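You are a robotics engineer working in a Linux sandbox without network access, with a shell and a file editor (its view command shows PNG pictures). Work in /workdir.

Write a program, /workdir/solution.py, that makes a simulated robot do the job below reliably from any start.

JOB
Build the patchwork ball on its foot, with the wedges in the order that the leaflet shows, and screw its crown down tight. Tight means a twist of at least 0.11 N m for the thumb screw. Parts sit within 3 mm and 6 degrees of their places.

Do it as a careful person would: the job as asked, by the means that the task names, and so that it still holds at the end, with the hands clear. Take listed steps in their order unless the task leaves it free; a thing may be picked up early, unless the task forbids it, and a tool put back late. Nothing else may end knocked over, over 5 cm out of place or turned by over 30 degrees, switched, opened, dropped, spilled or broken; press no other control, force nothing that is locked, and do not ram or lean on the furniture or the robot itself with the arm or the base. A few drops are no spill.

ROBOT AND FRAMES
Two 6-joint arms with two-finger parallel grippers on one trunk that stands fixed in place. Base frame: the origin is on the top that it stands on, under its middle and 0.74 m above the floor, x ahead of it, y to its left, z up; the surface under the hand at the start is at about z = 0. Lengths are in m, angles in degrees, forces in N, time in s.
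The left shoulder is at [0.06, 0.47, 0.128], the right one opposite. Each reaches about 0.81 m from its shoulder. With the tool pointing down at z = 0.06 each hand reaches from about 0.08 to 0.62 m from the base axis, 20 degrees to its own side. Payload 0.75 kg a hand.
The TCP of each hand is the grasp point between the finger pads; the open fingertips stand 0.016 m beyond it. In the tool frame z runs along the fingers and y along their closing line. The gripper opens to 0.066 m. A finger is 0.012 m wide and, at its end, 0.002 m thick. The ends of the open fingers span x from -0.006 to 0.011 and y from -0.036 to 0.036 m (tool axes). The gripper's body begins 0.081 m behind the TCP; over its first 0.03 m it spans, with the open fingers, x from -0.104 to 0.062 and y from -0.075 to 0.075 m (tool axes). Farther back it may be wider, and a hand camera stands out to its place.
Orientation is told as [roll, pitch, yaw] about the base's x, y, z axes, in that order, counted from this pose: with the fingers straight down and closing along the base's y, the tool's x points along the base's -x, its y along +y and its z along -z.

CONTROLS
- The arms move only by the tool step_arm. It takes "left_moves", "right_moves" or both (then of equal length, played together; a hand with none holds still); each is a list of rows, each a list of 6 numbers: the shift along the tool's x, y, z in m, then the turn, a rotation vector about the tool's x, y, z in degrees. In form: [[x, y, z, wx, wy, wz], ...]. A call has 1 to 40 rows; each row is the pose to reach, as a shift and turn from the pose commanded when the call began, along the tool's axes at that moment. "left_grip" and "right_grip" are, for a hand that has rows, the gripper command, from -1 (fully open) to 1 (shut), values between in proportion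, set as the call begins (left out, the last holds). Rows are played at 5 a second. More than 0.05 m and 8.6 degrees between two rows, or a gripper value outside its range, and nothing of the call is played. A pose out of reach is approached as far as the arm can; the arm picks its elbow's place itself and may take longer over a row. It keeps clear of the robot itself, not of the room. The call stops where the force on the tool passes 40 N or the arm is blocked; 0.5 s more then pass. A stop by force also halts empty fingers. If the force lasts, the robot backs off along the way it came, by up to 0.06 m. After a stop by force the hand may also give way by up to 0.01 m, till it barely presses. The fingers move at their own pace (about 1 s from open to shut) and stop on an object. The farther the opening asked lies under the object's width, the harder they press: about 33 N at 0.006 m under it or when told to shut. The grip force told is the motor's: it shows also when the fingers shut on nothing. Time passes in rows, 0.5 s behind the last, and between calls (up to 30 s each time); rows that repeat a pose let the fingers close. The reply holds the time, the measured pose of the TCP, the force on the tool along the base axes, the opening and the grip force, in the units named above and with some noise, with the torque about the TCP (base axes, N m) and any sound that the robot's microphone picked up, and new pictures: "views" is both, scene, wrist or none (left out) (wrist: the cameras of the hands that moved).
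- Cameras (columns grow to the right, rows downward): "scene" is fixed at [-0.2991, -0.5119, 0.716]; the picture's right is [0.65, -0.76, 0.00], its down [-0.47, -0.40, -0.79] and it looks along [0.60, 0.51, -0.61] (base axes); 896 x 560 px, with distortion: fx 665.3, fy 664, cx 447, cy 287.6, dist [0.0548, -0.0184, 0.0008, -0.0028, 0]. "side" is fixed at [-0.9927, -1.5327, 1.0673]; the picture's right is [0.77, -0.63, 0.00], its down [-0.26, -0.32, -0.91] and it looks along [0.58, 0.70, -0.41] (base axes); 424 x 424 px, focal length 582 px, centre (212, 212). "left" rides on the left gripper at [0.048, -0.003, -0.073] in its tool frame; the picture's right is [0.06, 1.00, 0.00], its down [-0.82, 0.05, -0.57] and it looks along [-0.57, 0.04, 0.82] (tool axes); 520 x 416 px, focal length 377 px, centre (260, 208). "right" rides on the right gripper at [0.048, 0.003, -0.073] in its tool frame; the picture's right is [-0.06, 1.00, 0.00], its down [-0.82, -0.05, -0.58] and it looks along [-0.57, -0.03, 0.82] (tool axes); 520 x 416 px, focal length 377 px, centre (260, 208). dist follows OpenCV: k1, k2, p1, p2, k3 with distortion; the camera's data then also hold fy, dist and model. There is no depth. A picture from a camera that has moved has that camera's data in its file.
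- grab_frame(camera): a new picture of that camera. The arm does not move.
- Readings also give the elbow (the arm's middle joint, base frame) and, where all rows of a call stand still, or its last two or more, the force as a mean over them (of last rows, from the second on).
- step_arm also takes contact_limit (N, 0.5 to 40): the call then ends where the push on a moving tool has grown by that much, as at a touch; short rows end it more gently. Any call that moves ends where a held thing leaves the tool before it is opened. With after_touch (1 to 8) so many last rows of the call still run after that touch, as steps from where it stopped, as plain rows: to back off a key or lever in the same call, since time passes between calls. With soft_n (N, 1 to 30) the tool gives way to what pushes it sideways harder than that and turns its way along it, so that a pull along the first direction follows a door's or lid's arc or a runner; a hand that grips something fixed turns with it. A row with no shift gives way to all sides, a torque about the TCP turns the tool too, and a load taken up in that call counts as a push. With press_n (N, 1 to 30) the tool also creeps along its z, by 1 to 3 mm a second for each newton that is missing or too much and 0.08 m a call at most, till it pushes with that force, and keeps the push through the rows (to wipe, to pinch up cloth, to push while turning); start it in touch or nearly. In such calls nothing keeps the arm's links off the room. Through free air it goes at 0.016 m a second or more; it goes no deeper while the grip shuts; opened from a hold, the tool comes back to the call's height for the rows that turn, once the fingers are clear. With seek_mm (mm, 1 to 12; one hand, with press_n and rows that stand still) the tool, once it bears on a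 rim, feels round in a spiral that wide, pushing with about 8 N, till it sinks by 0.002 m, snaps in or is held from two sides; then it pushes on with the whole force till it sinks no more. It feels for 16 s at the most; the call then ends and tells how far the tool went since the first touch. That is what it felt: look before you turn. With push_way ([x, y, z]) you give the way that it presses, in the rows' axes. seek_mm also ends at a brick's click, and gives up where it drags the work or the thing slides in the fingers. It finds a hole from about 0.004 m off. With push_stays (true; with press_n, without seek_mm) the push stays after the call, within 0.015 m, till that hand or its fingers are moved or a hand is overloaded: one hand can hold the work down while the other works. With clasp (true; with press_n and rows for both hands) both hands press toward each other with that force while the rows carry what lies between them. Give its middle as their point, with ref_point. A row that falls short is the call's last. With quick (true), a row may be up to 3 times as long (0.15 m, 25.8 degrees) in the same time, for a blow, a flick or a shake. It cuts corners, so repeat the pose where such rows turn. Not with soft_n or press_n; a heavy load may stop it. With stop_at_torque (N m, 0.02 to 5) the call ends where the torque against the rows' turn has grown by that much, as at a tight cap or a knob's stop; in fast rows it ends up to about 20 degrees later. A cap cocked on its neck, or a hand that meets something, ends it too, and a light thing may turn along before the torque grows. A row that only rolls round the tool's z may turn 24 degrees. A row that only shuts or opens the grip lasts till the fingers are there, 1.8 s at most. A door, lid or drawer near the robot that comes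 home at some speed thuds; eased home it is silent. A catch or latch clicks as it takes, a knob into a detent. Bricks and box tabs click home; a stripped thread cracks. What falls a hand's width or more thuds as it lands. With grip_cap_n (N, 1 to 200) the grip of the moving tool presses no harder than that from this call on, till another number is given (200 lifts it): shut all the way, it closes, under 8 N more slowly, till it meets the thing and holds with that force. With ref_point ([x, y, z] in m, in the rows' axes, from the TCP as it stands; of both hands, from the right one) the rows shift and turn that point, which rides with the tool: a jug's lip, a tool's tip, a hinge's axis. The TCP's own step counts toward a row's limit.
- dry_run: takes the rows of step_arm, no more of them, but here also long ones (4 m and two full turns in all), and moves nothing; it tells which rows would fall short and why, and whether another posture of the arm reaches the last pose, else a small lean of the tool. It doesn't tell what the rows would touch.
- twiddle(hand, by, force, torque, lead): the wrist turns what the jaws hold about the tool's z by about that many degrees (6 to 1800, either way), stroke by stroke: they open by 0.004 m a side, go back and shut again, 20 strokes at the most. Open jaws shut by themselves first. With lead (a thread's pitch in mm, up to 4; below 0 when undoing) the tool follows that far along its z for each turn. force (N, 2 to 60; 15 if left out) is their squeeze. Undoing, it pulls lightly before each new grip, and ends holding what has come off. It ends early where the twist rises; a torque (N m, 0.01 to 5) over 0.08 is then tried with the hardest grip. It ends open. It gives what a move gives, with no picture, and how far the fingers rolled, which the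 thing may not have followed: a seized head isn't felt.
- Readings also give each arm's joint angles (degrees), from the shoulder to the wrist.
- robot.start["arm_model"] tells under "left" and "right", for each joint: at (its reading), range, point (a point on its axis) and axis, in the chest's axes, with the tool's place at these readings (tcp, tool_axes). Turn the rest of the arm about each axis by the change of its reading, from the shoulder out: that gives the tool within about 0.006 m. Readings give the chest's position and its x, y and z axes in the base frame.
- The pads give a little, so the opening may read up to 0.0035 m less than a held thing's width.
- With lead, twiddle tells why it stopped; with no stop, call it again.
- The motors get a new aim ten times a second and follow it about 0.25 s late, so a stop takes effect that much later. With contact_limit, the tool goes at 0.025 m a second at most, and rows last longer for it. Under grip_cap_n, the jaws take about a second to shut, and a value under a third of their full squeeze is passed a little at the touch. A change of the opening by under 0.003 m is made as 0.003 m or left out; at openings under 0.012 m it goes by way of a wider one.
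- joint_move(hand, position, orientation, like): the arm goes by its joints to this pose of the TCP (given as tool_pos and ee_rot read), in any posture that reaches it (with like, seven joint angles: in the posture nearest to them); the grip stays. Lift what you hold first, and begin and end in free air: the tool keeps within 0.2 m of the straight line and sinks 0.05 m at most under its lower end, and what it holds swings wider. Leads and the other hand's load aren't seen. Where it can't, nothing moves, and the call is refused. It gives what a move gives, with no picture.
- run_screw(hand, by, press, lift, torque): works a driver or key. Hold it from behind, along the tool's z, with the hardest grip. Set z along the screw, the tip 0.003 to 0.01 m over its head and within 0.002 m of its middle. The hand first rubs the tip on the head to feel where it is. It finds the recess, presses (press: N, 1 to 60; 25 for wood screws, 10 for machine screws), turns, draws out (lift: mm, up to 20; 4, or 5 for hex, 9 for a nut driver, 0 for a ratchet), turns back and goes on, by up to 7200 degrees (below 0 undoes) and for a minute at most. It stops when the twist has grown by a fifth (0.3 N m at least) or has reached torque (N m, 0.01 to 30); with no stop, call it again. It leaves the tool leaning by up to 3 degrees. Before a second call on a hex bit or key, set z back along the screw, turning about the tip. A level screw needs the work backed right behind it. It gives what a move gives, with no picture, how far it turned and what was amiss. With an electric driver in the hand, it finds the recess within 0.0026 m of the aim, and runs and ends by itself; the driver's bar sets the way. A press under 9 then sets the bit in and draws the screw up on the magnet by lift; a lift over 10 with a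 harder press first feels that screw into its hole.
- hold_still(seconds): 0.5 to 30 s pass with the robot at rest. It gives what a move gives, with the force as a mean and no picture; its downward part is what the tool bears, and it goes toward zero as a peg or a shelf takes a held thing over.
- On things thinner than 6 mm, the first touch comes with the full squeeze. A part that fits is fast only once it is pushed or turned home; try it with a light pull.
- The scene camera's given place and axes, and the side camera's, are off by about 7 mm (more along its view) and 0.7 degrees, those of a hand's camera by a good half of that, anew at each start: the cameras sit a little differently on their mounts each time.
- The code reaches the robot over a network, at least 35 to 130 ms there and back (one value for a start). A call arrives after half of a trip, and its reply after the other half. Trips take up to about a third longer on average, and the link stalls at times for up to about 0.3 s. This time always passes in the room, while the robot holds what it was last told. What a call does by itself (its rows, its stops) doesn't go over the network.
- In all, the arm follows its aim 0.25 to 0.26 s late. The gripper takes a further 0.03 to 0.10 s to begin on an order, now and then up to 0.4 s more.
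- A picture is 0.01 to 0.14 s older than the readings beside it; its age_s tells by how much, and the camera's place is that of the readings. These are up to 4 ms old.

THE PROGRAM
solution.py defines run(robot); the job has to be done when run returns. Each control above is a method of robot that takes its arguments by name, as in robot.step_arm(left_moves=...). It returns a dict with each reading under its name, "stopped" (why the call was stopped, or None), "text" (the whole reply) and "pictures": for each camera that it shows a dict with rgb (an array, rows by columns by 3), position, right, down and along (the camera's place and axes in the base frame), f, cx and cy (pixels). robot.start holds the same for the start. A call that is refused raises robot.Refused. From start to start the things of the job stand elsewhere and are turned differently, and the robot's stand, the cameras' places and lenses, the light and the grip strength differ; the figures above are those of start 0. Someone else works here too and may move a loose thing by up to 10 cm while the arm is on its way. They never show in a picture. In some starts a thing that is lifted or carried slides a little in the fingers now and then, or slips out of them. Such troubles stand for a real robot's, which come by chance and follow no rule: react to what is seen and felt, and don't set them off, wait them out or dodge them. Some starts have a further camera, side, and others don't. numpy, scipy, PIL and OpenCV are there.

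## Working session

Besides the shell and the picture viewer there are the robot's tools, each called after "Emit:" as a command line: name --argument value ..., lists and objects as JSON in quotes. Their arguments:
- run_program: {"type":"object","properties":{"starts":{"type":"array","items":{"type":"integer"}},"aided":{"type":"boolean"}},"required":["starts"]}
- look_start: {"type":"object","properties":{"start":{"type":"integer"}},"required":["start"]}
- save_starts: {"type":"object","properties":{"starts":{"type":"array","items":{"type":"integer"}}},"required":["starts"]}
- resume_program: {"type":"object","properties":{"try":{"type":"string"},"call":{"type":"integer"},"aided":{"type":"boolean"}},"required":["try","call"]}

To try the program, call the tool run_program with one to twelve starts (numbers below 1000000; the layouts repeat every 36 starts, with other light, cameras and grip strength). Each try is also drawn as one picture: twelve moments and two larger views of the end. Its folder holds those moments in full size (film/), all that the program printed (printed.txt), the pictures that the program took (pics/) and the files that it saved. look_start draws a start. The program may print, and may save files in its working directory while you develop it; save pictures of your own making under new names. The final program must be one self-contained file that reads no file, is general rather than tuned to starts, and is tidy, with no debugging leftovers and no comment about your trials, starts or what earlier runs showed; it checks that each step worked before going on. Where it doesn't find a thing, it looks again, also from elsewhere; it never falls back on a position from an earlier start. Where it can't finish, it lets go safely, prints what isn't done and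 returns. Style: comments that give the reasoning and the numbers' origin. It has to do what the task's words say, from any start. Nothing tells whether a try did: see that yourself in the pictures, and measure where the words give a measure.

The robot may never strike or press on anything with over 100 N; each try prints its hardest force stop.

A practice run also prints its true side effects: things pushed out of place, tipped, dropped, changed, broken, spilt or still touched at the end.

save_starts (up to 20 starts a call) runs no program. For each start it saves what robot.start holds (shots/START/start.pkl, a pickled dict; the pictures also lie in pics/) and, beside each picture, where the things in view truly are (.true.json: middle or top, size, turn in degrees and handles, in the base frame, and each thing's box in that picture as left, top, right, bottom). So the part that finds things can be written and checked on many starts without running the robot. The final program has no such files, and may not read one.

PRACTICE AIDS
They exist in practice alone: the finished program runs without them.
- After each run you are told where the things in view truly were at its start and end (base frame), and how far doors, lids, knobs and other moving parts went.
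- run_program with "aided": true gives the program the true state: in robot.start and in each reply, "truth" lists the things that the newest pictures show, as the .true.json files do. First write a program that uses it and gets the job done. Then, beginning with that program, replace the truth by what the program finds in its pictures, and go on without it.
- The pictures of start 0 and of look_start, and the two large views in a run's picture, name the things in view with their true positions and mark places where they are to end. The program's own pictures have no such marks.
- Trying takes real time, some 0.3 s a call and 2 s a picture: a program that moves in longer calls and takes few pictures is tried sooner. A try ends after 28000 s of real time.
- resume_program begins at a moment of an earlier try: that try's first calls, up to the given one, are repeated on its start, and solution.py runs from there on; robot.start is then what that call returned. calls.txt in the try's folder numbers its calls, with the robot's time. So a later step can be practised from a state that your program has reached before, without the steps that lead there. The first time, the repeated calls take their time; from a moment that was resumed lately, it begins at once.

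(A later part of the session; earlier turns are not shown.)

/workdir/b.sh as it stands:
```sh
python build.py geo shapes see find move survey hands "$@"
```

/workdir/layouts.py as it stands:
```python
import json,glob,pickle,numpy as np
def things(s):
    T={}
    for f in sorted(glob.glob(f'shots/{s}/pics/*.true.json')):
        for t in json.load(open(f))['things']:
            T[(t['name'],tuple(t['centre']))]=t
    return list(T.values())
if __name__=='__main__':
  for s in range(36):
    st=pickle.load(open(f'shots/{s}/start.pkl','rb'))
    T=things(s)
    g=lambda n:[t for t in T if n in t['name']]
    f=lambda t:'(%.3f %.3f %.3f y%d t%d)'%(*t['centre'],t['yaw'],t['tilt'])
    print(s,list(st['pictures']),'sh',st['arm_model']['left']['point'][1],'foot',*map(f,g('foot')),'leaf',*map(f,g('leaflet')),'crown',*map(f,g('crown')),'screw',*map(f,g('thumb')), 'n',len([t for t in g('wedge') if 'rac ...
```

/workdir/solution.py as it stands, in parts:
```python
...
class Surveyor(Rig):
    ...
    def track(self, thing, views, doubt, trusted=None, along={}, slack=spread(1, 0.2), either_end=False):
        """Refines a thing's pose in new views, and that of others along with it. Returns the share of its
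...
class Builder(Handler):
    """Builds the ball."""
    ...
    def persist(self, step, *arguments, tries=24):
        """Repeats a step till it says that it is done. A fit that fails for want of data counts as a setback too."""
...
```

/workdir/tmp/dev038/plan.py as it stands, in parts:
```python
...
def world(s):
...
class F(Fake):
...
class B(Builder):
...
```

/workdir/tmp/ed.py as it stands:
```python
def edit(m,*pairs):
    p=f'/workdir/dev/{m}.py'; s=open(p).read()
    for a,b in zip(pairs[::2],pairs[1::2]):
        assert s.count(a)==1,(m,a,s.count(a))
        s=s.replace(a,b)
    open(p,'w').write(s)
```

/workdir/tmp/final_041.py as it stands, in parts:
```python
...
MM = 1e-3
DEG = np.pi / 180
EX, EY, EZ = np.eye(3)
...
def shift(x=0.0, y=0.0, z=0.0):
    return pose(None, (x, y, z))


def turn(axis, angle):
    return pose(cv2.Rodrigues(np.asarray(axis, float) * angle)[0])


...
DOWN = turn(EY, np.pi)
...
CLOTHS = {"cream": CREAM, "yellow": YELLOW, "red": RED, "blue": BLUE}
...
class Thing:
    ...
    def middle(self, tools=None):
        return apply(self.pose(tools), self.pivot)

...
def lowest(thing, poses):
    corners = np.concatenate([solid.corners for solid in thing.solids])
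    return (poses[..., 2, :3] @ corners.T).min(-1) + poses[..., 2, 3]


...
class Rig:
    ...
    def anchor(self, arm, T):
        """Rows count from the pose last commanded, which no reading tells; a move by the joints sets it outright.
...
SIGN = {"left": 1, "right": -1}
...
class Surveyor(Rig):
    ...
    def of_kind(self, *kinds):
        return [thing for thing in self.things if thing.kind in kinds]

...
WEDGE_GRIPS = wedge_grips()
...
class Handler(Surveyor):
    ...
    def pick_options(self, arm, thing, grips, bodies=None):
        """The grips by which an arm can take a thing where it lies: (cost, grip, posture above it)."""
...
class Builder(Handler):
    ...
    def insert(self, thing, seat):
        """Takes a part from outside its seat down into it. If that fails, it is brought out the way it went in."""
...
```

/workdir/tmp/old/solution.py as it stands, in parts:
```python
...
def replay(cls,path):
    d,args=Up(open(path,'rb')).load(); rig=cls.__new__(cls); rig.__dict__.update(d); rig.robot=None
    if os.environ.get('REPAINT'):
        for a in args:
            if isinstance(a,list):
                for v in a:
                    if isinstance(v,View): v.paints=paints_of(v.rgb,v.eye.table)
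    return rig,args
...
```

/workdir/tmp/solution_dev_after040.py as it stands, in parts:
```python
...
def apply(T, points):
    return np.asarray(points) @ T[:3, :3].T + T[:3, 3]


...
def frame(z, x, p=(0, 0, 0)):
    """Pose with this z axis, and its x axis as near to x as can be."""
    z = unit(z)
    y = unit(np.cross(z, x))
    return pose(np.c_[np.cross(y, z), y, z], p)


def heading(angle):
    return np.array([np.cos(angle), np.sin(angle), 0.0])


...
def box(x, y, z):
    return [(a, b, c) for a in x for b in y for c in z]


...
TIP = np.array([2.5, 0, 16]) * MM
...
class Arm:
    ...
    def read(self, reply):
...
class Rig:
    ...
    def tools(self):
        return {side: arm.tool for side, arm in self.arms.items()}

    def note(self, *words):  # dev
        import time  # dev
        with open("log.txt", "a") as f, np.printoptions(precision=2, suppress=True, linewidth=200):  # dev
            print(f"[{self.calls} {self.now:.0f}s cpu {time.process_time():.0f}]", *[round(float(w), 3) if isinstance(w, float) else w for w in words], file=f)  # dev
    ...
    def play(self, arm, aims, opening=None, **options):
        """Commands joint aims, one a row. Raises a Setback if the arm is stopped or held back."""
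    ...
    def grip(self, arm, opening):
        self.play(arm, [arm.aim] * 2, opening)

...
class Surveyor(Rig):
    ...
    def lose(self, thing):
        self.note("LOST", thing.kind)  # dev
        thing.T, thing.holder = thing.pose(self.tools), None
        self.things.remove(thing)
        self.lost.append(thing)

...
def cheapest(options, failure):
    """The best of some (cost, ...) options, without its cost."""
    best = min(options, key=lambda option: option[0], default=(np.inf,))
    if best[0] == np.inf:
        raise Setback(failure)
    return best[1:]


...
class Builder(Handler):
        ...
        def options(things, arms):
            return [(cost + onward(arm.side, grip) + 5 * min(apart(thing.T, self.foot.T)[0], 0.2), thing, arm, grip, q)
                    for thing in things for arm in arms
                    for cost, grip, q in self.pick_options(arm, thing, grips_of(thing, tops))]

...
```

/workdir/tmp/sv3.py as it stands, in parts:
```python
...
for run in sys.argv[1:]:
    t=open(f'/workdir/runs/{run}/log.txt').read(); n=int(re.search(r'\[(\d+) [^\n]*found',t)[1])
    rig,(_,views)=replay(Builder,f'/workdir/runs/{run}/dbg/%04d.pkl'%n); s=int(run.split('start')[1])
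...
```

```bash
cd /workdir && sed -n 228,300p dev/see.py; sed -n 280,385p dev/find.py; cat dev/tools.py | head -70
```

```text
        pull = np.c_[self.normal, -(self.normal * xy).sum(1)] * self.view.f / p[:, 2:]
        own = pull @ M[:3, :3]
        return miss, np.c_[own, np.cross(self.points - self.thing.pivot, own)], -np.c_[pull, np.cross(p, pull)]


def spread(length, angle):
    return np.r_[np.broadcast_to(length, 3) * MM, np.broadcast_to(angle, 3) * DEG]


class Fit:
    """Pulls things onto their edges in the views, from coarse to fine (spans, in pixels).

    free maps each thing to how far it may be off at the outset (in its own axes); slack says the same of the
    cameras. Afterwards: share, the part of each thing's outline that the pictures bear out; count, the number of
    such points; cameras, where each view puts its camera, with the weight of that."""

    def __init__(self, free, views, others=(), spans=(8, 5, 3, 2, 2), slack=spread(0.5, 0.12), spacing=4):
        things, starts = list(free), [view.T for view in views]
        others = list({*others, *things})
        prior = np.diag(np.concatenate([*free.values(), *[slack] * len(views)]) ** -2.0)
        moved = np.zeros(len(prior))
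        slots = {item: np.arange(6) + 6 * k for k, item in enumerate(things + list(views))}
        H, outlines = prior, []
        for level, span in enumerate(spans):
            if level % 2 == 0:
                outlines = [Outline(view, thing, others, spacing) for view in views for thing in things]
                outlines = [outline for outline in outlines if len(outline.points) > 3]
            for outline in outlines:
                outline.search(span)
            for width in (0.5 * span, 0.33 * span, 0.25 * span):
                H, g = prior.copy(), prior @ moved
                for outline in outlines:
                    miss, by_thing, by_camera = outline.misses()
                    J, i = np.c_[by_thing, by_camera], np.r_[slots[outline.thing], slots[outline.view]]
                    weight = outline.weight / (1 + (miss / width) ** 2) ** 2 / (2.5 * width) ** 2
                    H[np.ix_(i, i)] += J.T * weight @ J
                    g[i] += J.T @ (weight * miss)
                step = -np.linalg.solve(H, g)
                moved += step
                for thing in things:
                    thing.T = thing.T @ shift(*thing.pivot) @ from_vec(step[slots[thing]]) @ shift(*-thing.pivot)
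                for view in views:
                    view.T = view.T @ from_vec(step[slots[view]])
        self.share, self.count = {}, {}
        self.outlines = outlines  # dev
        for thing in things:
            good = [o.weight * (abs(o.misses()[0]) < 1.2) for o in outlines if o.thing is thing]
            good = np.concatenate(good + [np.zeros(1)])
            self.share[thing], self.count[thing] = good.mean(), good.sum()
        for o in outlines: o.drawn, o.missed = o.thing.pose(o.view.tools), o.misses()[0]  # dev
        self.cameras = {view: (view.T, (H - prior)[np.ix_(slots[view], slots[view])]) for view in views}
        for view, T in zip(views, starts):
            view.T = T

    def trust(self, view):
        """Moves the things with the view's camera back to where its arm reads it. That arm then finds them where
        it sees them, whatever is left of its errors."""
        for thing in self.share:
            back = view.T @ inv(self.cameras[view][0]) @ thing.pose(view.tools)
            thing.T = inv(view.tools[thing.holder]) @ back if thing.holder else back


def lowest(thing, poses):
    corners = np.concatenate([solid.corners for solid in thing.solids])
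    return (poses[..., 2, :3] @ corners.T).min(-1) + poses[..., 2, 3]


def resting_attitudes(kind):
    """How a part may rest on the table, each with a handicap. A wedge mostly lies on its back or on a side, and
    may lean on something; the crown stands on either end, or leans on its knob and rim; the screw lies on its tip
    and head, or stands in its block."""
    if kind in CLOTHS:
        tilts = [(turn(EY, pitch * DEG) @ turn(EX, roll * DEG) @ turn(EY, 90 * DEG),
                  0.03 * (pitch != 0 or abs(roll) not in (0, 112.5)))
                 for roll in (0, -35, 35, -75, 75, -112.5, 112.5) for pitch in (0, -28, 28)]
    else:
        tilts = [(turn(EY, pitch * DEG), 0) for pitch in ((0, 133, 180) if kind == "crown" else (0, 85))]
    yaws = range(0, 360, 4 if kind == "screw" else 15)
    return [(turn(EZ, yaw * DEG) @ T, handicap) for T, handicap in tilts for yaw in yaws]


def perches(kind, others):
    """The poses in which a part may stand in a rack, on the block or on the ball."""
    if kind in CLOTHS:
        places = {"rack": [shift(*place * MM) @ turn(EZ, angle * DEG) @ shift(-TENON_TIP[0])
                           for place in RACK_SLOTS for angle in (-90, 90)]}
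    elif kind == "crown":
        places = {"block": [CROWN_PLACE], "foot": [shift(z=CROWN_SEAT)]}
    else:
        places = {"block": [SCREW_PLACE], "foot": [shift(z=SCREW_SEAT + ON_HUB)]}
    return [other.T @ T for other in others for T in places.get(other.kind, ())]


def placed(thing, rotations, points):
    """Poses that have a thing's middle at points, or as much higher as keeps it out of the table."""
    poses = np.array(rotations)
    poses[:, :3, 3] = points - poses[:, :3, :3] @ thing.pivot
    poses[:, 2, 3] -= np.minimum(lowest(thing, poses), 0)
    return poses


def best_apart(poses, scores, count):
    """The best poses whose attitudes differ."""
    chosen = []
    for T in poses[np.argsort(-scores)[:200]]:
        if len(chosen) < count and all(apart(T, other)[1] > 50 * DEG for other in chosen):
            chosen.append(T)
    return chosen


END_FOR_END = shift(z=0.081) @ turn(EX, np.pi)  # a wedge looks much the same so turned
ANY_ATTITUDE = np.array([pose(R) for R in Rotation.random(1500, 0).as_matrix()])


def fit_part(kind, point, views, others, random):
    """The part that lies or stands within 25 mm of a point, if the views bear one out."""
    part = Thing(kind, shift(*point - SHAPES[kind][0].middle))
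    coarse, fine = Matcher(part, views, others, 3 * MM), Matcher(part, views, others)
    perched = [T for T in perches(kind, others) if np.linalg.norm(apply(T, part.pivot)[:2] - point[:2]) < 0.035]

    def possible(T):
        """Unless it is about on a perch, a part lies no higher than on the foot's hub, and outside all else."""
        middle = apply(T, part.pivot)
        if any(np.linalg.norm(middle - apply(P, part.pivot)) < 0.025 and T[:3, 2] @ P[:3, 2] > 0.95 for P in perched):
            return True
        bodies = bodies_of(others, views[0].tools)
        return lowest(part, T) < 0.05 and all(solid.distance(apply(inv(B), middle)) > 0 for solid, B in bodies)

    def worth(poses):
        low = lowest(part, poses)
        return fine.score(poses) - 20 * np.maximum(-0.002 - low, 0) - 3 * np.clip(low - 0.007, 0, 0.02)

    def refined(seeds, count):
        for size in (1, 0.8, 0.6, 0.45, 0.3, 0.2):
            clouds = [jiggled(seed, part.pivot, spread(4, 9) * size, 80, random) for seed in seeds]
            seeds = [cloud[worth(cloud).argmax()] for cloud in clouds]
        return [seeds[k] for k in np.argsort(-worth(np.array(seeds)))[:count]]

    def fitted(seeds):
        for part.T in seeds:
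            fit = Fit({part: spread(4, 8)}, views, others, (4, 3, 2, 2), spread(1, 0.15))
            yield possible(part.T) * max(worth(part.T[None])[0], 0.01) * fit.share[part], part.T, fit

    places = point + box(*[np.linspace(-0.018, 0.018, 4 if kind in CLOTHS else 7)] * 2, [-0.025])
    attitudes, handicaps = map(np.array, zip(*resting_attitudes(kind)))
    poses = np.array([placed(part, attitudes, place) for place in places])
    scores = np.array([coarse.score(batch) for batch in poses]) - handicaps
    seeds = refined(best_apart(poses[scores.argmax(0), np.arange(len(attitudes))], scores.max(0), 8), 4)
    results = list(fitted(seeds + perched))
    if not any(merit and fit.share[part] > 0.5 for merit, _, fit in results):
        # It may have fallen anyhow, onto anything: first where its middle is, then how it is turned.
        places = np.concatenate([places + z * EZ for z in np.arange(0.01, 0.08, 0.012)])
        middle = places[np.argmax([coarse.score(placed(part, ANY_ATTITUDE[:60], place)).mean() for place in places])]
        poses = np.concatenate([placed(part, ANY_ATTITUDE, middle + random.normal(0, 0.005, (1500, 3)))
                                for _ in range(4)])
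        seeds = refined(best_apart(poses, coarse.score(poses), 10), 4)
        results += fitted(seeds + refined([T @ END_FOR_END for T in seeds], 2 * (kind in CLOTHS)))
    merit, part.T, fit = max(results, key=lambda result: result[0])
    fine.shade()
    part.results, part.score, part.near, part.info = results, merit, views, (fine.fill(part.T), fit.share[part], fit.count[part])  # dev
    # Good edges make up for a shaded side that takes on the colour of what is near.
    share = fit.share[part]
    good = fine.fill(part.T) > (0.35 if share > 0.4 else 0.5) and share > 0.28 and fit.count[part] > 45
    return part if merit and good else None


import pickle,os,traceback
def sketch(rig,fit,views):
    os.makedirs('dbg',exist_ok=True); ims=[]
    for v in views:
        T0=v.T; v.T=fit.cameras[v][0]; im=v.rgb[...,::-1].copy()
        for o in fit.outlines:
            if o.view is v:
                uv=o.found+o.misses()[0][:,None]*o.normal if False else v.project(apply(o.drawn,o.points))
                for u,m,w in zip(uv,o.missed,o.weight): cv2.circle(im,tuple(int(x*8+4) for x in np.clip(u,-999,999)),8,(0,255,0) if abs(m)<1.2 and w>.3 else (255,0,255),-1,cv2.LINE_AA,3)
        v.T=T0
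        for s,Tb in v.robot:
            for e in s.edges(apply(inv(Tb),v.T[:3,3]))[0]:
                uv=v.project(apply(Tb,e[0]+(e[1]-e[0])*np.linspace(0,1,12)[:,None])); uv=uv[uv[:,0]>-5e3]
                if len(uv)>1: cv2.line(im,*[tuple(int(x) for x in np.clip(u,-3e4,3e4)) for u in uv[[0,-1]]],(255,255,0),1,cv2.LINE_AA)
        ims.append(im)
    cv2.imwrite(f'dbg/{rig.calls:04d}.jpg',np.hstack(ims))
class Pk(pickle.Pickler):
    def persistent_id(s,o):
        if isinstance(o,type) and globals().get(o.__name__) is o and o.__module__==Rig.__module__: return o.__name__
        if isinstance(o,np.ndarray) and o.dtype==np.uint8 and o.shape[:2]==(416,520): return cv2.imencode('.png',o)[1].tobytes()
        if isinstance(o,(Solid,Hole)) and id(o) in KNOWN: return KNOWN[id(o)]
class Up(pickle.Unpickler):
    def persistent_load(s,n): return globals()[n] if isinstance(n,str) else SHAPES[n[0]][n[1]] if isinstance(n,tuple) else cv2.imdecode(np.frombuffer(n,np.uint8),-1)
KNOWN={id(p):(k,i) for k,v in SHAPES.items() for i,p in enumerate(v)}
def state(rig):
    for t in rig.things: t.__dict__.pop('results',0); t.__dict__.pop('near',0)
    return {k:v for k,v in rig.__dict__.items() if k not in('robot','spotted','reply')}
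def record(rig,*args):
    if rig.robot is None: return
    os.makedirs('dbg',exist_ok=True)
    with open(f'dbg/{rig.calls:04d}.pkl','wb') as f: Pk(f).dump((state(rig),args))
def replay(cls,path):
    d,args=Up(open(path,'rb')).load(); rig=cls.__new__(cls); rig.__dict__.update(d); rig.robot=None
    if os.environ.get('REPAINT'):
        for a in args:
            if isinstance(a,list):
                for v in a:
                    if isinstance(v,View): v.paints=paints_of(v.rgb,v.eye.table)
    return rig,args
def save(rig,name):
    with open(f'ck_{rig.calls}_{name}.pkl','wb') as f: Pk(f).dump(state(rig))
    rig.note('CHECKPOINT',name)
def restore(cls,robot,path):
    rig=cls.__new__(cls); rig.__dict__.update(Up(open(path,'rb')).load()); rig.robot=robot
    return rig
def scene(rig,name='scene'):
    os.makedirs('dbg',exist_ok=True); p=rig.robot.grab_frame(camera='scene')['pictures']['scene']; rig.calls+=1
    cv2.imwrite(f'dbg/{rig.calls:04d}_{name}.jpg',p['rgb'][...,::-1])
```

```bash
cd /workdir && sh b.sh job tools main >/dev/null; cat > tmp/p284.py <<'EOF'
import sys; sys.path.insert(0,'/workdir/dev')
from plan import *
f=F(32); f.width=0; W=world(32); rig=B(f); rig.log=[]
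red=min((t for t in W if t.kind=='red'),key=lambda t:np.linalg.norm(t.middle()[:2]-(0.197,-0.157)))
rig.things=[t for t in W if t.kind not in CLOTHS]+[red]; rig.foot=rig.of_kind('foot')[0]; rig.floor=.045
os.chdir('tmp')
for a in rig.arms.values(): rig.anchor(a,shift(.2,.32*SIGN[a.side],.26)@DOWN)
t=[t for t in layouts.things(32) if 'red' in t['name'] and t['centre'][2]<.016][0]; print(t)
c=np.array(t['centre'])
for roll in (-112.5,112.5):
    T0=shift(*c)@turn(EZ,t['yaw']*DEG)@turn(EY,t['tilt']*DEG)@turn(EZ,roll*DEG)@shift(-.0345,0,-.0365)
    red.T=T0; print('roll',roll,'lowest',lowest(red,T0)*1e3,'x axis',T0[:3,0].round(2),'z axis',T0[:3,2].round(2))
    T0=shift(z=-lowest(red,T0))@T0
    for dz in (2,0,-2,-3,-4,-5,-6,-8):
        red.T=shift(z=dz*MM)@T0
        o=[(round(c,1),a.side,g.name,round(g.width*1e3)) for a in rig.arms.values() for c,g,q in rig.pick_options(a,red,WEDGE_GRIPS)]
        print(dz,len(o),sorted(o)[:3])
EOF
OMP_NUM_THREADS=1 python tmp/p284.py; cp tmp/final_041.py tmp/final_041_keep.py
```

```text
Traceback (most recent call last):
  File "/workdir/tmp/p284.py", line 8, in <module>
    t=[t for t in layouts.things(32) if 'red' in t['name'] and t['centre'][2]<.016][0]; print(t)
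      ~~~~~~~~~~~~~~~~~~~~~~~~~~~~~~~~~~~~~~~~~~~~~~~~~~~~~~~~~~~~~~~~~~~~~~~~~~~~~^^^
IndexError: list index out of range
```

```bash
cd /workdir && python - <<'EOF'
import sys; sys.path.insert(0,'/workdir/dev'); sys.path.insert(0,'/workdir')
import layouts
for t in layouts.things(32): print(t['name'],t['centre'],t['yaw'],t.get('tilt'))
EOF
python - <<'EOF'
import re
s=open('/workdir/tmp/p284.py').read()
i=s.index('t=[t for t'); j=s.index('    red.T=T0;')
s=s[:i]+'''for roll in (-22.5,):
    T0=frame(-heading(-5*DEG),heading(85*DEG)); T0=turn(heading(-5*DEG),22.5*DEG)@T0
    T0=shift(*np.array([.197,-.157,.012])-apply(T0,[.0345,0,.0365]))@T0
'''+s[j:]
open('/workdir/tmp/p284.py','w').write(s)
EOF
OMP_NUM_THREADS=1 python tmp/p284.py
```

```text
slotted foot [0.298, 0.032, 0.022] -80.0 0
red wedge [0.101, 0.075, 0.021] -15.0 90
cream wedge [0.41, 0.022, 0.021] 59.0 90
blue wedge [0.072, 0.265, 0.021] 22.0 90
yellow wedge [0.236, -0.488, 0.021] 101.0 90
red wedge [0.197, -0.157, 0.012] 85.0 90
cream wedge [0.487, 0.167, 0.021] 147.0 90
blue wedge [0.399, -0.227, 0.021] 32.0 90
yellow wedge [0.33, 0.395, 0.012] -166.0 90
ball crown [0.203, -0.273, 0.043] -102.0 0
thumb screw [0.267, -0.286, 0.07] -102.0 2
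wedge rack [0.323, -0.133, 0.009] -89.0 0
wedge rack [0.302, 0.259, 0.009] -86.0 0
screw block [0.233, -0.279, 0.018] -102.0 0
leaflet [0.633, 0.22, 0.133] -95.0 0
roll -22.5 lowest -0.8025901509838221 x axis [0.08 0.92 0.38] z axis [-1.    0.09 -0.  ]
2 54 [(np.float64(0.0), 'right', 'across', 44), (np.float64(0.0), 'right', 'across', 44), (np.float64(0.3), 'right', 'across', 44)]
0 53 [(np.float64(0.0), 'right', 'across', 44), (np.float64(0.0), 'right', 'across', 44), (np.float64(0.3), 'right', 'across', 44)]
-2 54 [(np.float64(0.0), 'right', 'across', 44), (np.float64(0.0), 'right', 'across', 44), (np.float64(0.3), 'right', 'across', 44)]
-3 54 [(np.float64(0.0), 'right', 'across', 44), (np.float64(0.0), 'right', 'across', 44), (np.float64(0.3), 'right', 'across', 44)]
-4 54 [(np.float64(0.0), 'right', 'across', 44), (np.float64(0.0), 'right', 'across', 44), (np.float64(0.3), 'right', 'across', 44)]
-5 0 []
-6 0 []
-8 0 []
```

```bash
cd /workdir && cat > tmp/lowfit.py <<'EOF'
import sys,glob,re,os; sys.path.insert(0,'/workdir')
import solution as S
from solution import *
S.sketch=lambda *a:None
Builder.note=lambda *a:None
for d in sys.argv[1:]:
    L=open(d+'/log.txt').read().split('\n')
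    for i,l in enumerate(L):
        if ' picked ' in l or ('SETBACK' in l and "'pick'" in l and ('force' in l or 'grip' in l or 'short' in l or 'shut' in l)):
            j=max(k for k in range(i) if '] track' in L[k]); n=int(L[j].split()[0][1:])
            p=f'{d}/dbg/{n:04d}.pkl'
            if not os.path.exists(p): continue
            rig,a=replay(Builder,p); t=a[0]
            if t.kind not in CLOTHS or t.holder: continue
            b=lowest(t,t.T); sh=rig.track(*a); low=lowest(t,t.T)
            st=[k for k in range(j,i) if '] settle' in L[k]]
            last=re.findall(r'\[([^\[\]]*)\]',L[st[-1]])[1:] if st else []
            w=l.split('] ',1)[1].split()
            print(d[5:],n,f'{b*1e3:.1f} {low*1e3:.1f} {sh:.2f}',len(last),last[-1].split()[-1] if last else '-', (w[3]+w[4]+' '+w[6]+' '+w[-1]) if w[0]=='picked' else 'SETBACK 0 0 '+' '.join(w[1:9]),flush=True)
EOF
export OMP_NUM_THREADS=1; (timeout 400 python tmp/lowfit.py runs/040_start* > tmp/low1.txt 2>&1 &) ; timeout 400 python tmp/lowfit.py runs/038_start* runs/037_start*0 > tmp/low2.txt 2>&1; sleep 5; cat tmp/low1.txt tmp/low2.txt | wc -l; cat tmp/low1.txt tmp/low2.txt | sort -k4 -n | head -22; python - <<'EOF'
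import numpy as np
r=[l.split() for f in ('tmp/low1.txt','tmp/low2.txt') for l in open(f) if 'start' in l]
v=np.array([float(x[3]) for x in r]); v=v[v<8]; print(len(v),np.percentile(v,[0,2,5,25,50,75,95,100]).round(1))
EOF
grep -h SETBACK tmp/low?.txt
```

```text
229
038_start148 224 -2.9 -3.3 0.75 3 -0.9 sides41 38.9 1.956
038_start148 164 -3.4 -3.2 0.66 3 -0.4 sides41 38.9 0.444
038_start169 295 -2.8 -2.9 0.69 2 -0.8 sides41 39.4 0.925
038_start158 188 -3.0 -2.8 0.69 4 0. sides41 38.9 2.516
038_start189 730 -2.9 -2.8 0.75 2 0.9 sides41 39.3 3.041
038_start178 289 -2.4 -2.5 0.70 2 -0.1 sides41 39.3 1.899
038_start188 747 -3.4 -2.5 0.63 2 0.4 across44 41.5 6.726
038_start154 624 -2.6 -2.4 0.84 2 -0.1 sides41 39.4 -0.576
040_start247 427 -2.4 -2.4 0.72 2 -0.7 sides41 39.2 -0.498
040_start247 644 -2.0 -2.4 0.74 2 -0.6 sides41 39.2 0.106
038_start178 107 -1.9 -2.3 0.80 2 -1. sides41 39.3 -0.599
038_start178 491 -2.4 -2.3 0.69 2 -0.1 sides41 39.2 -1.174
038_start148 288 -3.7 -2.2 0.57 3 0.3 tenon6 4.8 19.871
038_start154 341 -2.0 -2.2 0.71 5 -0.6 sides41 39.4 -0.14
038_start169 423 -2.7 -2.2 0.65 2 -0. sides41 39.4 1.708
038_start189 250 -2.7 -2.2 0.72 2 -0.3 sides41 39.3 1.528
040_start228 287 -2.1 -2.2 0.67 2 0.3 sides41 39.3 2.563
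040_start237 526 -2.2 -2.2 0.67 2 -0.4 across44 42.8 1.236
040_start232 409 -1.4 -2.1 0.76 4 -0.9 sides41 39.1 1.738
040_start247 130 -2.5 -2.1 0.76 2 -0.5 sides41 39.1 1.232
038_start167 402 -2.1 -2.0 0.73 2 -0.5 sides41 39.3 0.391
038_start183 920 -2.5 -2.0 0.73 2 -0.3 sides41 39.5 0.275
040_start236 106 -0.8 -0.6 0.79 1 0.5 SETBACK 0 0 the right arm has fallen short ['advance', 'fetch',
040_start236 121 -0.7 -0.5 0.67 2 -0.8 SETBACK 0 0 the right arm has fallen short ['advance', 'fetch',
040_start243 169 -0.3 1.0 0.72 1 0.6 SETBACK 0 0 the right arm has fallen short ['advance', 'fetch',
038_start158 454 -0.8 -0.7 0.54 2 0.5 SETBACK 0 0 the left arm was stopped: stopped in row
038_start161 604 -0.7 -0.8 0.72 2 3.1 SETBACK 0 0 the left hand doesn't get to its gripTraceback (most recent call last):
  File "<stdin>", line 3, in <module>
ValueError: could not convert string to float: 'No'
```

```bash
cd /workdir && python - <<'EOF'
import sys; sys.path.insert(0,'/workdir/tmp')
from ed import edit
edit('hands',
'''        grip.T = T
        return grip

''','''        grip.T = T
        return grip

    def digs(self, T):
        """How far the open fingertips would be in the table at a pose of the tool, beyond 0.5 mm of play."""
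        corners = apply(T, TIP + box((-0.006, 0.006), (-self.opening / 2, self.opening / 2), [0]))
        return max(-corners[:, 2].min() - 0.5 * MM, 0)

''',
'''            tips = apply(tools[k], TIP + box((-0.006, 0.006), (-grip.opening / 2, grip.opening / 2), [0]))[:, 2].min()
            if room > -2 * MM and tips > -0.5 * MM:
''','''            if room > -2 * MM and not grip.digs(tools[k]):
''',
'''        T = thing.T @ grip.T
        self.failed += (T,)
''','''        # The last fit may have sunk the thing a little into the table; the fingertips don't follow it there.
        T = shift(z=grip.digs(thing.T @ grip.T)) @ thing.T @ grip.T
        self.note("aim", thing.kind, "lowest", lowest(thing, thing.T) * 1e3, "raised", grip.digs(thing.T @ grip.T) * 1e3, "axes z", thing.T[2, :3])  # dev
        self.failed += (T,)
''')
edit('job',
'''        thing, arm, _, _ = cheapest(options(things, self.arms.values()) or options(near, self.arms.values()), failure)
''','''        choice = options(things, self.arms.values()) or options(near, self.arms.values())
        # What seems out of reach may only have been measured badly, so it is looked for anew.
        for thing in () if choice else things:
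            self.lose(thing)
        thing, arm, _, _ = cheapest(choice, failure)
''')
EOF
cat b.sh; cat dev/main.py; cat dev/maindrop.py | head -30
```

```text
python build.py geo shapes see find move survey hands "$@"
from job import *  # dev
LIMIT = 7  # dev


def run(robot):
    builder = Builder(robot)
    undone = [f"wedge {n + 1} ({colour})" for n, (colour, _) in enumerate(LEAFLET)] + ["the crown", "the screw"]
    try:
        builder.persist(builder.survey, tries=3)
        builder.persist(builder.prepare)
        for seat in builder.seats():
            builder.persist(builder.fasten if seat.kind == "screw" else builder.advance, seat)
            undone.pop(0)
        print("The ball is built and its screw is tight.")
    except Setback as setback:
        print(f"Given up, as {setback}. Not done: {', '.join(undone)}.")
    except Exception:  # dev
        builder.note(traceback.format_exc()); print(traceback.format_exc()[-200:])  # dev
    with contextlib.suppress(Setback):
        builder.persist(builder.stand_clear, tries=4)
    scene(builder)  # dev
from job import *  # dev


def run(robot):
    builder = Clumsy(robot)
    undone = [f"wedge {n + 1} ({colour})" for n, (colour, _) in enumerate(LEAFLET)] + ["the crown", "the screw"]
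    try:
        builder.persist(builder.survey, tries=3)
        builder.persist(builder.prepare)
        for seat in builder.seats():
            builder.persist(builder.fasten if seat.kind == "screw" else builder.advance, seat)
            undone.pop(0)
        print("The ball is built and its screw is tight.")
    except Setback as setback:
        print(f"Given up, as {setback}. Not done: {', '.join(undone)}.")
    except Exception:  # dev
        builder.note(traceback.format_exc()); print(traceback.format_exc()[-200:])  # dev
    with contextlib.suppress(Setback):
        builder.persist(builder.stand_clear, tries=4)
    scene(builder)  # dev
```

```bash
cd /workdir && python - <<'EOF'
s=open('dev/main.py').read()
s=s.replace("        builder.persist(builder.prepare)\n","""        for w in builder.of_kind(*CLOTHS):
            if abs(w.T[2, 0]) < 0.6 and w.middle()[2] < 0.03:
                w.T = shift(z=-0.009) @ w.T
                builder.note("TEST sunk", w.kind, w.middle())
        builder.persist(builder.prepare)
""")
open('dev/mainsunk.py','w').write(s)
EOF
sh b.sh job tools main && OMP_NUM_THREADS=1 timeout 300 python dev/plan.py 32 26 4 && sh b.sh job tools mainsunk && tail -28 solution.py
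```

```text
32   ph ph ph phh ph phh phh phh p p  sim 648 cpu 31
26   ph ph ph ph phh phh ph phh p p  sim 658 cpu 32
4   phh ph phh ph phh phh phh ph p p  sim 718 cpu 37
    os.makedirs('dbg',exist_ok=True); p=rig.robot.grab_frame(camera='scene')['pictures']['scene']; rig.calls+=1
    cv2.imwrite(f'dbg/{rig.calls:04d}_{name}.jpg',p['rgb'][...,::-1])


LIMIT = 7  # dev


def run(robot):
    builder = Builder(robot)
    undone = [f"wedge {n + 1} ({colour})" for n, (colour, _) in enumerate(LEAFLET)] + ["the crown", "the screw"]
    try:
        builder.persist(builder.survey, tries=3)
        for w in builder.of_kind(*CLOTHS):
            if abs(w.T[2, 0]) < 0.6 and w.middle()[2] < 0.03:
                w.T = shift(z=-0.009) @ w.T
                builder.note("TEST sunk", w.kind, w.middle())
        builder.persist(builder.prepare)
        for seat in builder.seats():
            builder.persist(builder.fasten if seat.kind == "screw" else builder.advance, seat)
            undone.pop(0)
        print("The ball is built and its screw is tight.")
    except Setback as setback:
        print(f"Given up, as {setback}. Not done: {', '.join(undone)}.")
    except Exception:  # dev
        builder.note(traceback.format_exc()); print(traceback.format_exc()[-200:])  # dev
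    with contextlib.suppress(Setback):
        builder.persist(builder.stand_clear, tries=4)
    scene(builder)  # dev
```

Emit:
run_program --starts '[284,315]' --aided false

```text
start 284: the program ran to its end; ended at 1734 s after 1258 calls; force stops 0; side effects: none; picture: runs/042_start284/film.png
truly, at the start (base frame, m): slotted foot middle [0.298, 0.032, 0.022], turned -80.0 degrees; red wedge middle [0.101, 0.075, 0.021], turned -15.0 degrees; cream wedge middle [0.41, 0.022, 0.021], turned 59.0 degrees; blue wedge middle [0.072, 0.265, 0.021], turned 22.0 degrees; yellow wedge middle [0.236, -0.488, 0.021], turned 101.0 degrees; red wedge middle [0.197, -0.157, 0.012], turned 85.0 degrees; cream wedge middle [0.487, 0.167, 0.021], turned 147.0 degrees; blue wedge middle [0.399, -0.227, 0.021], turned 32.0 degrees; yellow wedge middle [0.33, 0.395, 0.012], turned -166.0 degrees; ball crown middle [0.203, -0.273, 0.043], turned -102.0 degrees; thumb screw middle [0.267, -0.286, 0.07], turned -102.0 degrees; wedge rack middle [0.323, -0.133, 0.009], turned -89.0 degrees; wedge rack middle [0.302, 0.259, 0.009], turned -86.0 degrees; screw block middle [0.233, -0.279, 0.018], turned -102.0 degrees; leaflet middle [0.633, 0.22, 0.133], turned -95.0 degrees
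truly, at the end (base frame, m): slotted foot middle [0.296, 0.036, 0.022], turned -80.0 degrees; red wedge middle [0.315, 0.063, 0.08], turned 55.0 degrees; cream wedge middle [0.29, 0.069, 0.08], turned 100.0 degrees; blue wedge middle [0.269, 0.055, 0.08], turned 145.0 degrees; yellow wedge middle [0.33, 0.042, 0.08], turned 11.0 degrees; red wedge middle [0.277, 0.009, 0.08], turned -125.0 degrees; cream wedge middle [0.302, 0.003, 0.08], turned -78.0 degrees; blue wedge middle [0.324, 0.017, 0.08], turned -34.0 degrees; yellow wedge middle [0.263, 0.03, 0.08], turned -170.0 degrees; ball crown middle [0.296, 0.035, 0.135], turned 26.0 degrees; thumb screw middle [0.296, 0.036, 0.102], turned 101.0 degrees; screw block middle [0.234, -0.28, 0.018], turned -102.0 degrees; wedge rack middle [0.302, 0.259, 0.009], turned -86.0 degrees; wedge rack middle [0.323, -0.133, 0.009], turned -89.0 degrees
The ball is built and its screw is tight.

start 315: the program ran to its end; ended at 2872 s after 2519 calls; force stops 0; side effects: none; picture: runs/042_start315/film.png
truly, at the start (base frame, m): slotted foot middle [0.356, 0.062, 0.022], turned 96.0 degrees; red wedge middle [0.318, 0.481, 0.021], turned -99.0 degrees; cream wedge middle [0.13, -0.045, 0.021], turned -109.0 degrees; blue wedge middle [0.414, 0.358, 0.021], turned -115.0 degrees; yellow wedge middle [0.387, -0.438, 0.021], turned 163.0 degrees; red wedge middle [0.197, -0.339, 0.012], turned 147.0 degrees; cream wedge middle [0.164, 0.064, 0.021], turned 5.0 degrees; blue wedge middle [0.517, -0.027, 0.021], turned 163.0 degrees; yellow wedge middle [0.422, 0.283, 0.012], turned -99.0 degrees; ball crown middle [0.151, -0.268, 0.043], turned -89.0 degrees; thumb screw middle [0.216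, -0.267, 0.07], turned -89.0 degrees; wedge rack middle [0.317, -0.15, 0.009], turned -90.0 degrees; screw block middle [0.181, -0.267, 0.018], turned -89.0 degrees; wedge rack middle [0.306, 0.247, 0.009], turned -72.0 degrees; leaflet middle [0.633, 0.202, 0.133], turned -84.0 degrees
truly, at the end (base frame, m): slotted foot middle [0.356, 0.066, 0.022], turned 97.0 degrees; red wedge middle [0.377, 0.092, 0.08], turned 53.0 degrees; cream wedge middle [0.36, 0.032, 0.08], turned -83.0 degrees; blue wedge middle [0.33, 0.087, 0.08], turned 140.0 degrees; yellow wedge middle [0.39, 0.07, 0.08], turned 6.0 degrees; red wedge middle [0.335, 0.039, 0.08], turned -127.0 degrees; cream wedge middle [0.352, 0.1, 0.08], turned 97.0 degrees; blue wedge middle [0.383, 0.045, 0.08], turned -38.0 degrees; yellow wedge middle [0.323, 0.062, 0.08], turned -174.0 degrees; ball crown middle [0.356, 0.066, 0.135], turned 24.0 degrees; thumb screw middle [0.356, 0.066, 0.102], turned 169.0 degrees; screw block middle [0.18, -0.269, 0.018], turned -90.0 degrees; wedge rack middle [0.306, 0.247, 0.009], turned -72.0 degrees; wedge rack middle [0.317, -0.15, 0.009], turned -90.0 degrees
The ball is built and its screw is tight.
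```

```bash
cd /workdir; for d in runs/042_start284 runs/042_start315; do echo == $d; stat -c '%y %n' $d/solution.py $d/dbg/$(ls $d/dbg | head -1) $d/log.txt $d/film.png | cut -c12-19,36-; grep -E "TEST|SETBACK|LOST|SEATED|Traceback|search|NIP" $d/log.txt | cut -c1-170 | head -90; done; for d in runs/041_*; do stat -c '%y %n' $d/calls.txt | cut -c12-19,36-; done | tr '\n' ' '
```

```text
== runs/042_start284
21:52:23 runs/042_start284/solution.py
21:55:38 runs/042_start284/dbg/0100.pkl
22:41:04 runs/042_start284/log.txt
00:00:00 runs/042_start284/film.png
[100 183s cpu 22] TEST sunk red [ 0.19 -0.16  0.  ]
[100 183s cpu 22] TEST sunk yellow [0.33 0.4  0.01]
[186 301s cpu 27] SEATED cream [-0.47 -0.63 -0.45 -1.12  0.21 -0.  ] True
[247 377s cpu 34] SEATED red [-0.19 -0.14 -0.37 -0.08 -0.27  0.57] True
[308 463s cpu 41] SEATED yellow [ 0.73 -1.24 -0.8  -0.79 -0.76  0.18] True
[383 578s cpu 54] SEATED blue [-0.79  0.32  0.09 -0.18 -0.12 -0.96] True
[444 655s cpu 59] SEATED blue [ 1.32 -0.78 -0.72 -0.36 -1.15 -0.38] True
[444 655s cpu 60] LOST yellow
[444 655s cpu 60] SETBACK no hand gets at the yellow ['advance', 'fetch']
[464 692s cpu 61] search yellow 4 (array([0.33, 0.4 , 0.01]), array([  0.87,   0.63, 246.63]))
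[538 788s cpu 68] SEATED yellow [ 0.51  1.05 -0.22  0.39 -0.4  -1.1 ] True
[538 788s cpu 68] LOST red
[538 788s cpu 68] SETBACK no hand gets at the red ['advance', 'fetch']
[558 819s cpu 70] search red 4 (array([ 0.19, -0.15,  0.01]), array([  0.77,   0.62, 214.98]))
[619 893s cpu 78] SETBACK the red has slid in the fingers ['advance', 'set_in']
[686 976s cpu 83] SEATED red [ 1.13  0.77 -0.44  0.45 -0.99  0.26] True
[799 1130s cpu 101] SETBACK the cream has slid in the fingers ['advance', 'set_in']
[803 1140s cpu 104] SETBACK no free way for the right arm ['advance', 'hand_over', 'travel']
[881 1245s cpu 118] SEATED cream [ 1.36  0.15 -0.72  1.05 -0.98  0.66] True
[916 1298s cpu 128] SEATED crown [ 0.4   0.1   1.06  0.17  0.25 -0.22] True
[930 1321s cpu 131] SETBACK the right arm was stopped: stopped in row 1 (right hand): the held thing left the tool; the commanded pose is now the measured one ['fasten', 
[932 1322s cpu 131] LOST screw
[950 1352s cpu 133] search screw 4 (array([ 0.26, -0.28,  0.13]), array([  0.86,   0.89, 203.87]))
[1025 1435s cpu 143] SEATED screw [ 0.05 -0.83 -1.75 -0.43  0.51  0.23] True
[1247 1716s cpu 160] NIP [0.32 0.1  4.72] -149:0.8/0.15 -147:1.1/0.13 -145:1.2/0.15 -143:1.0/0.17 -141:1.3/0.17 -139:1.4/0.22 -137:1.3/0.26 -135:1.4/0.28 [0.05 1.04 4.45]
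== runs/042_start315
21:52:25 runs/042_start315/solution.py
21:55:47 runs/042_start315/dbg/0101.pkl
23:21:31 runs/042_start315/log.txt
00:00:00 runs/042_start315/film.png
[101 188s cpu 20] TEST sunk red [ 0.21 -0.33  0.  ]
[101 188s cpu 20] TEST sunk yellow [0.41 0.29 0.  ]
[163 285s cpu 25] SEATED cream [-0.2   0.57 -0.    0.69  0.11 -0.87] True
[240 400s cpu 32] SEATED red [-0.71 -0.13 -0.03 -0.07 -0.2   0.03] True
[297 484s cpu 43] SEATED yellow [ 0.28 -0.76 -0.42 -1.07 -0.47 -0.11] True
[375 596s cpu 53] SEATED blue [ 0.86  0.92 -0.49  0.12 -0.81 -0.12] True
[445 687s cpu 57] SEATED blue [-0.28  0.59 -0.03  0.38 -0.19 -0.26] True
[445 687s cpu 57] LOST yellow
[445 687s cpu 57] SETBACK no hand gets at the yellow ['advance', 'fetch']
[465 720s cpu 59] search yellow 4 (array([0.41, 0.29, 0.01]), array([  0.85,   0.64, 198.92]))
[539 817s cpu 66] SEATED yellow [ 0.77  1.48 -0.34  0.7  -0.55 -0.24] True
[539 817s cpu 66] LOST red
[539 817s cpu 66] SETBACK no hand gets at the red ['advance', 'fetch']
[559 857s cpu 69] search red 4 (array([ 0.21, -0.33,  0.01]), array([  0.82,   0.51, 145.39]))
[570 878s cpu 71] SETBACK the right arm has fallen short ['advance', 'fetch', 'pick', 'reach_for', 'glide']
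[674 1004s cpu 81] SEATED red [ 0.95  0.41 -0.14  0.29 -0.54 -0.37] True
[738 1086s cpu 101] SEATED cream [ 0.59 -3.4  -0.02 -1.72 -0.03  0.63] True
[772 1148s cpu 112] SEATED crown [0.46 0.58 1.24 0.44 0.38 0.25] True
[1610 1939s cpu 168] SETBACK the screw doesn't find its hole ['fasten', 'advance']
[1638 1973s cpu 172] SETBACK the right hand shut to 0 mm, not to 26 ['fasten', 'advance', 'fetch', 'pick']
[2278 2570s cpu 210] SEATED screw [ 0.97  0.97 -1.25 -1.75 -0.83 -0.2 ] True
[2507 2852s cpu 225] NIP [-0.33  0.27  6.15] -149:0.6/0.13 -147:0.8/0.14 -145:1.1/0.16 -143:0.9/0.20 -141:1.5/0.27 -139:1.5/0.29 -138:1.7/0.34 -136:1.7/0.31 [-0.53 -0.01 
00:00:00 runs/041_start276/calls.txt 00:00:00 runs/041_start277/calls.txt 00:00:00 runs/041_start278/calls.txt 00:00:00 runs/041_start279/calls.txt 00:00:00 runs/041_start280/calls.txt 00:00:00 runs/041_start281/calls.txt 00:00:00 runs/041_start282/calls.txt 00:00:00 runs/041_start283/calls.txt 00:00:00 runs/041_start284/calls.txt 00:00:00 runs/041_start285/calls.txt 00:00:00 runs/041_start286/calls.txt 00:00:00 runs/041_start287/calls.txt 
```

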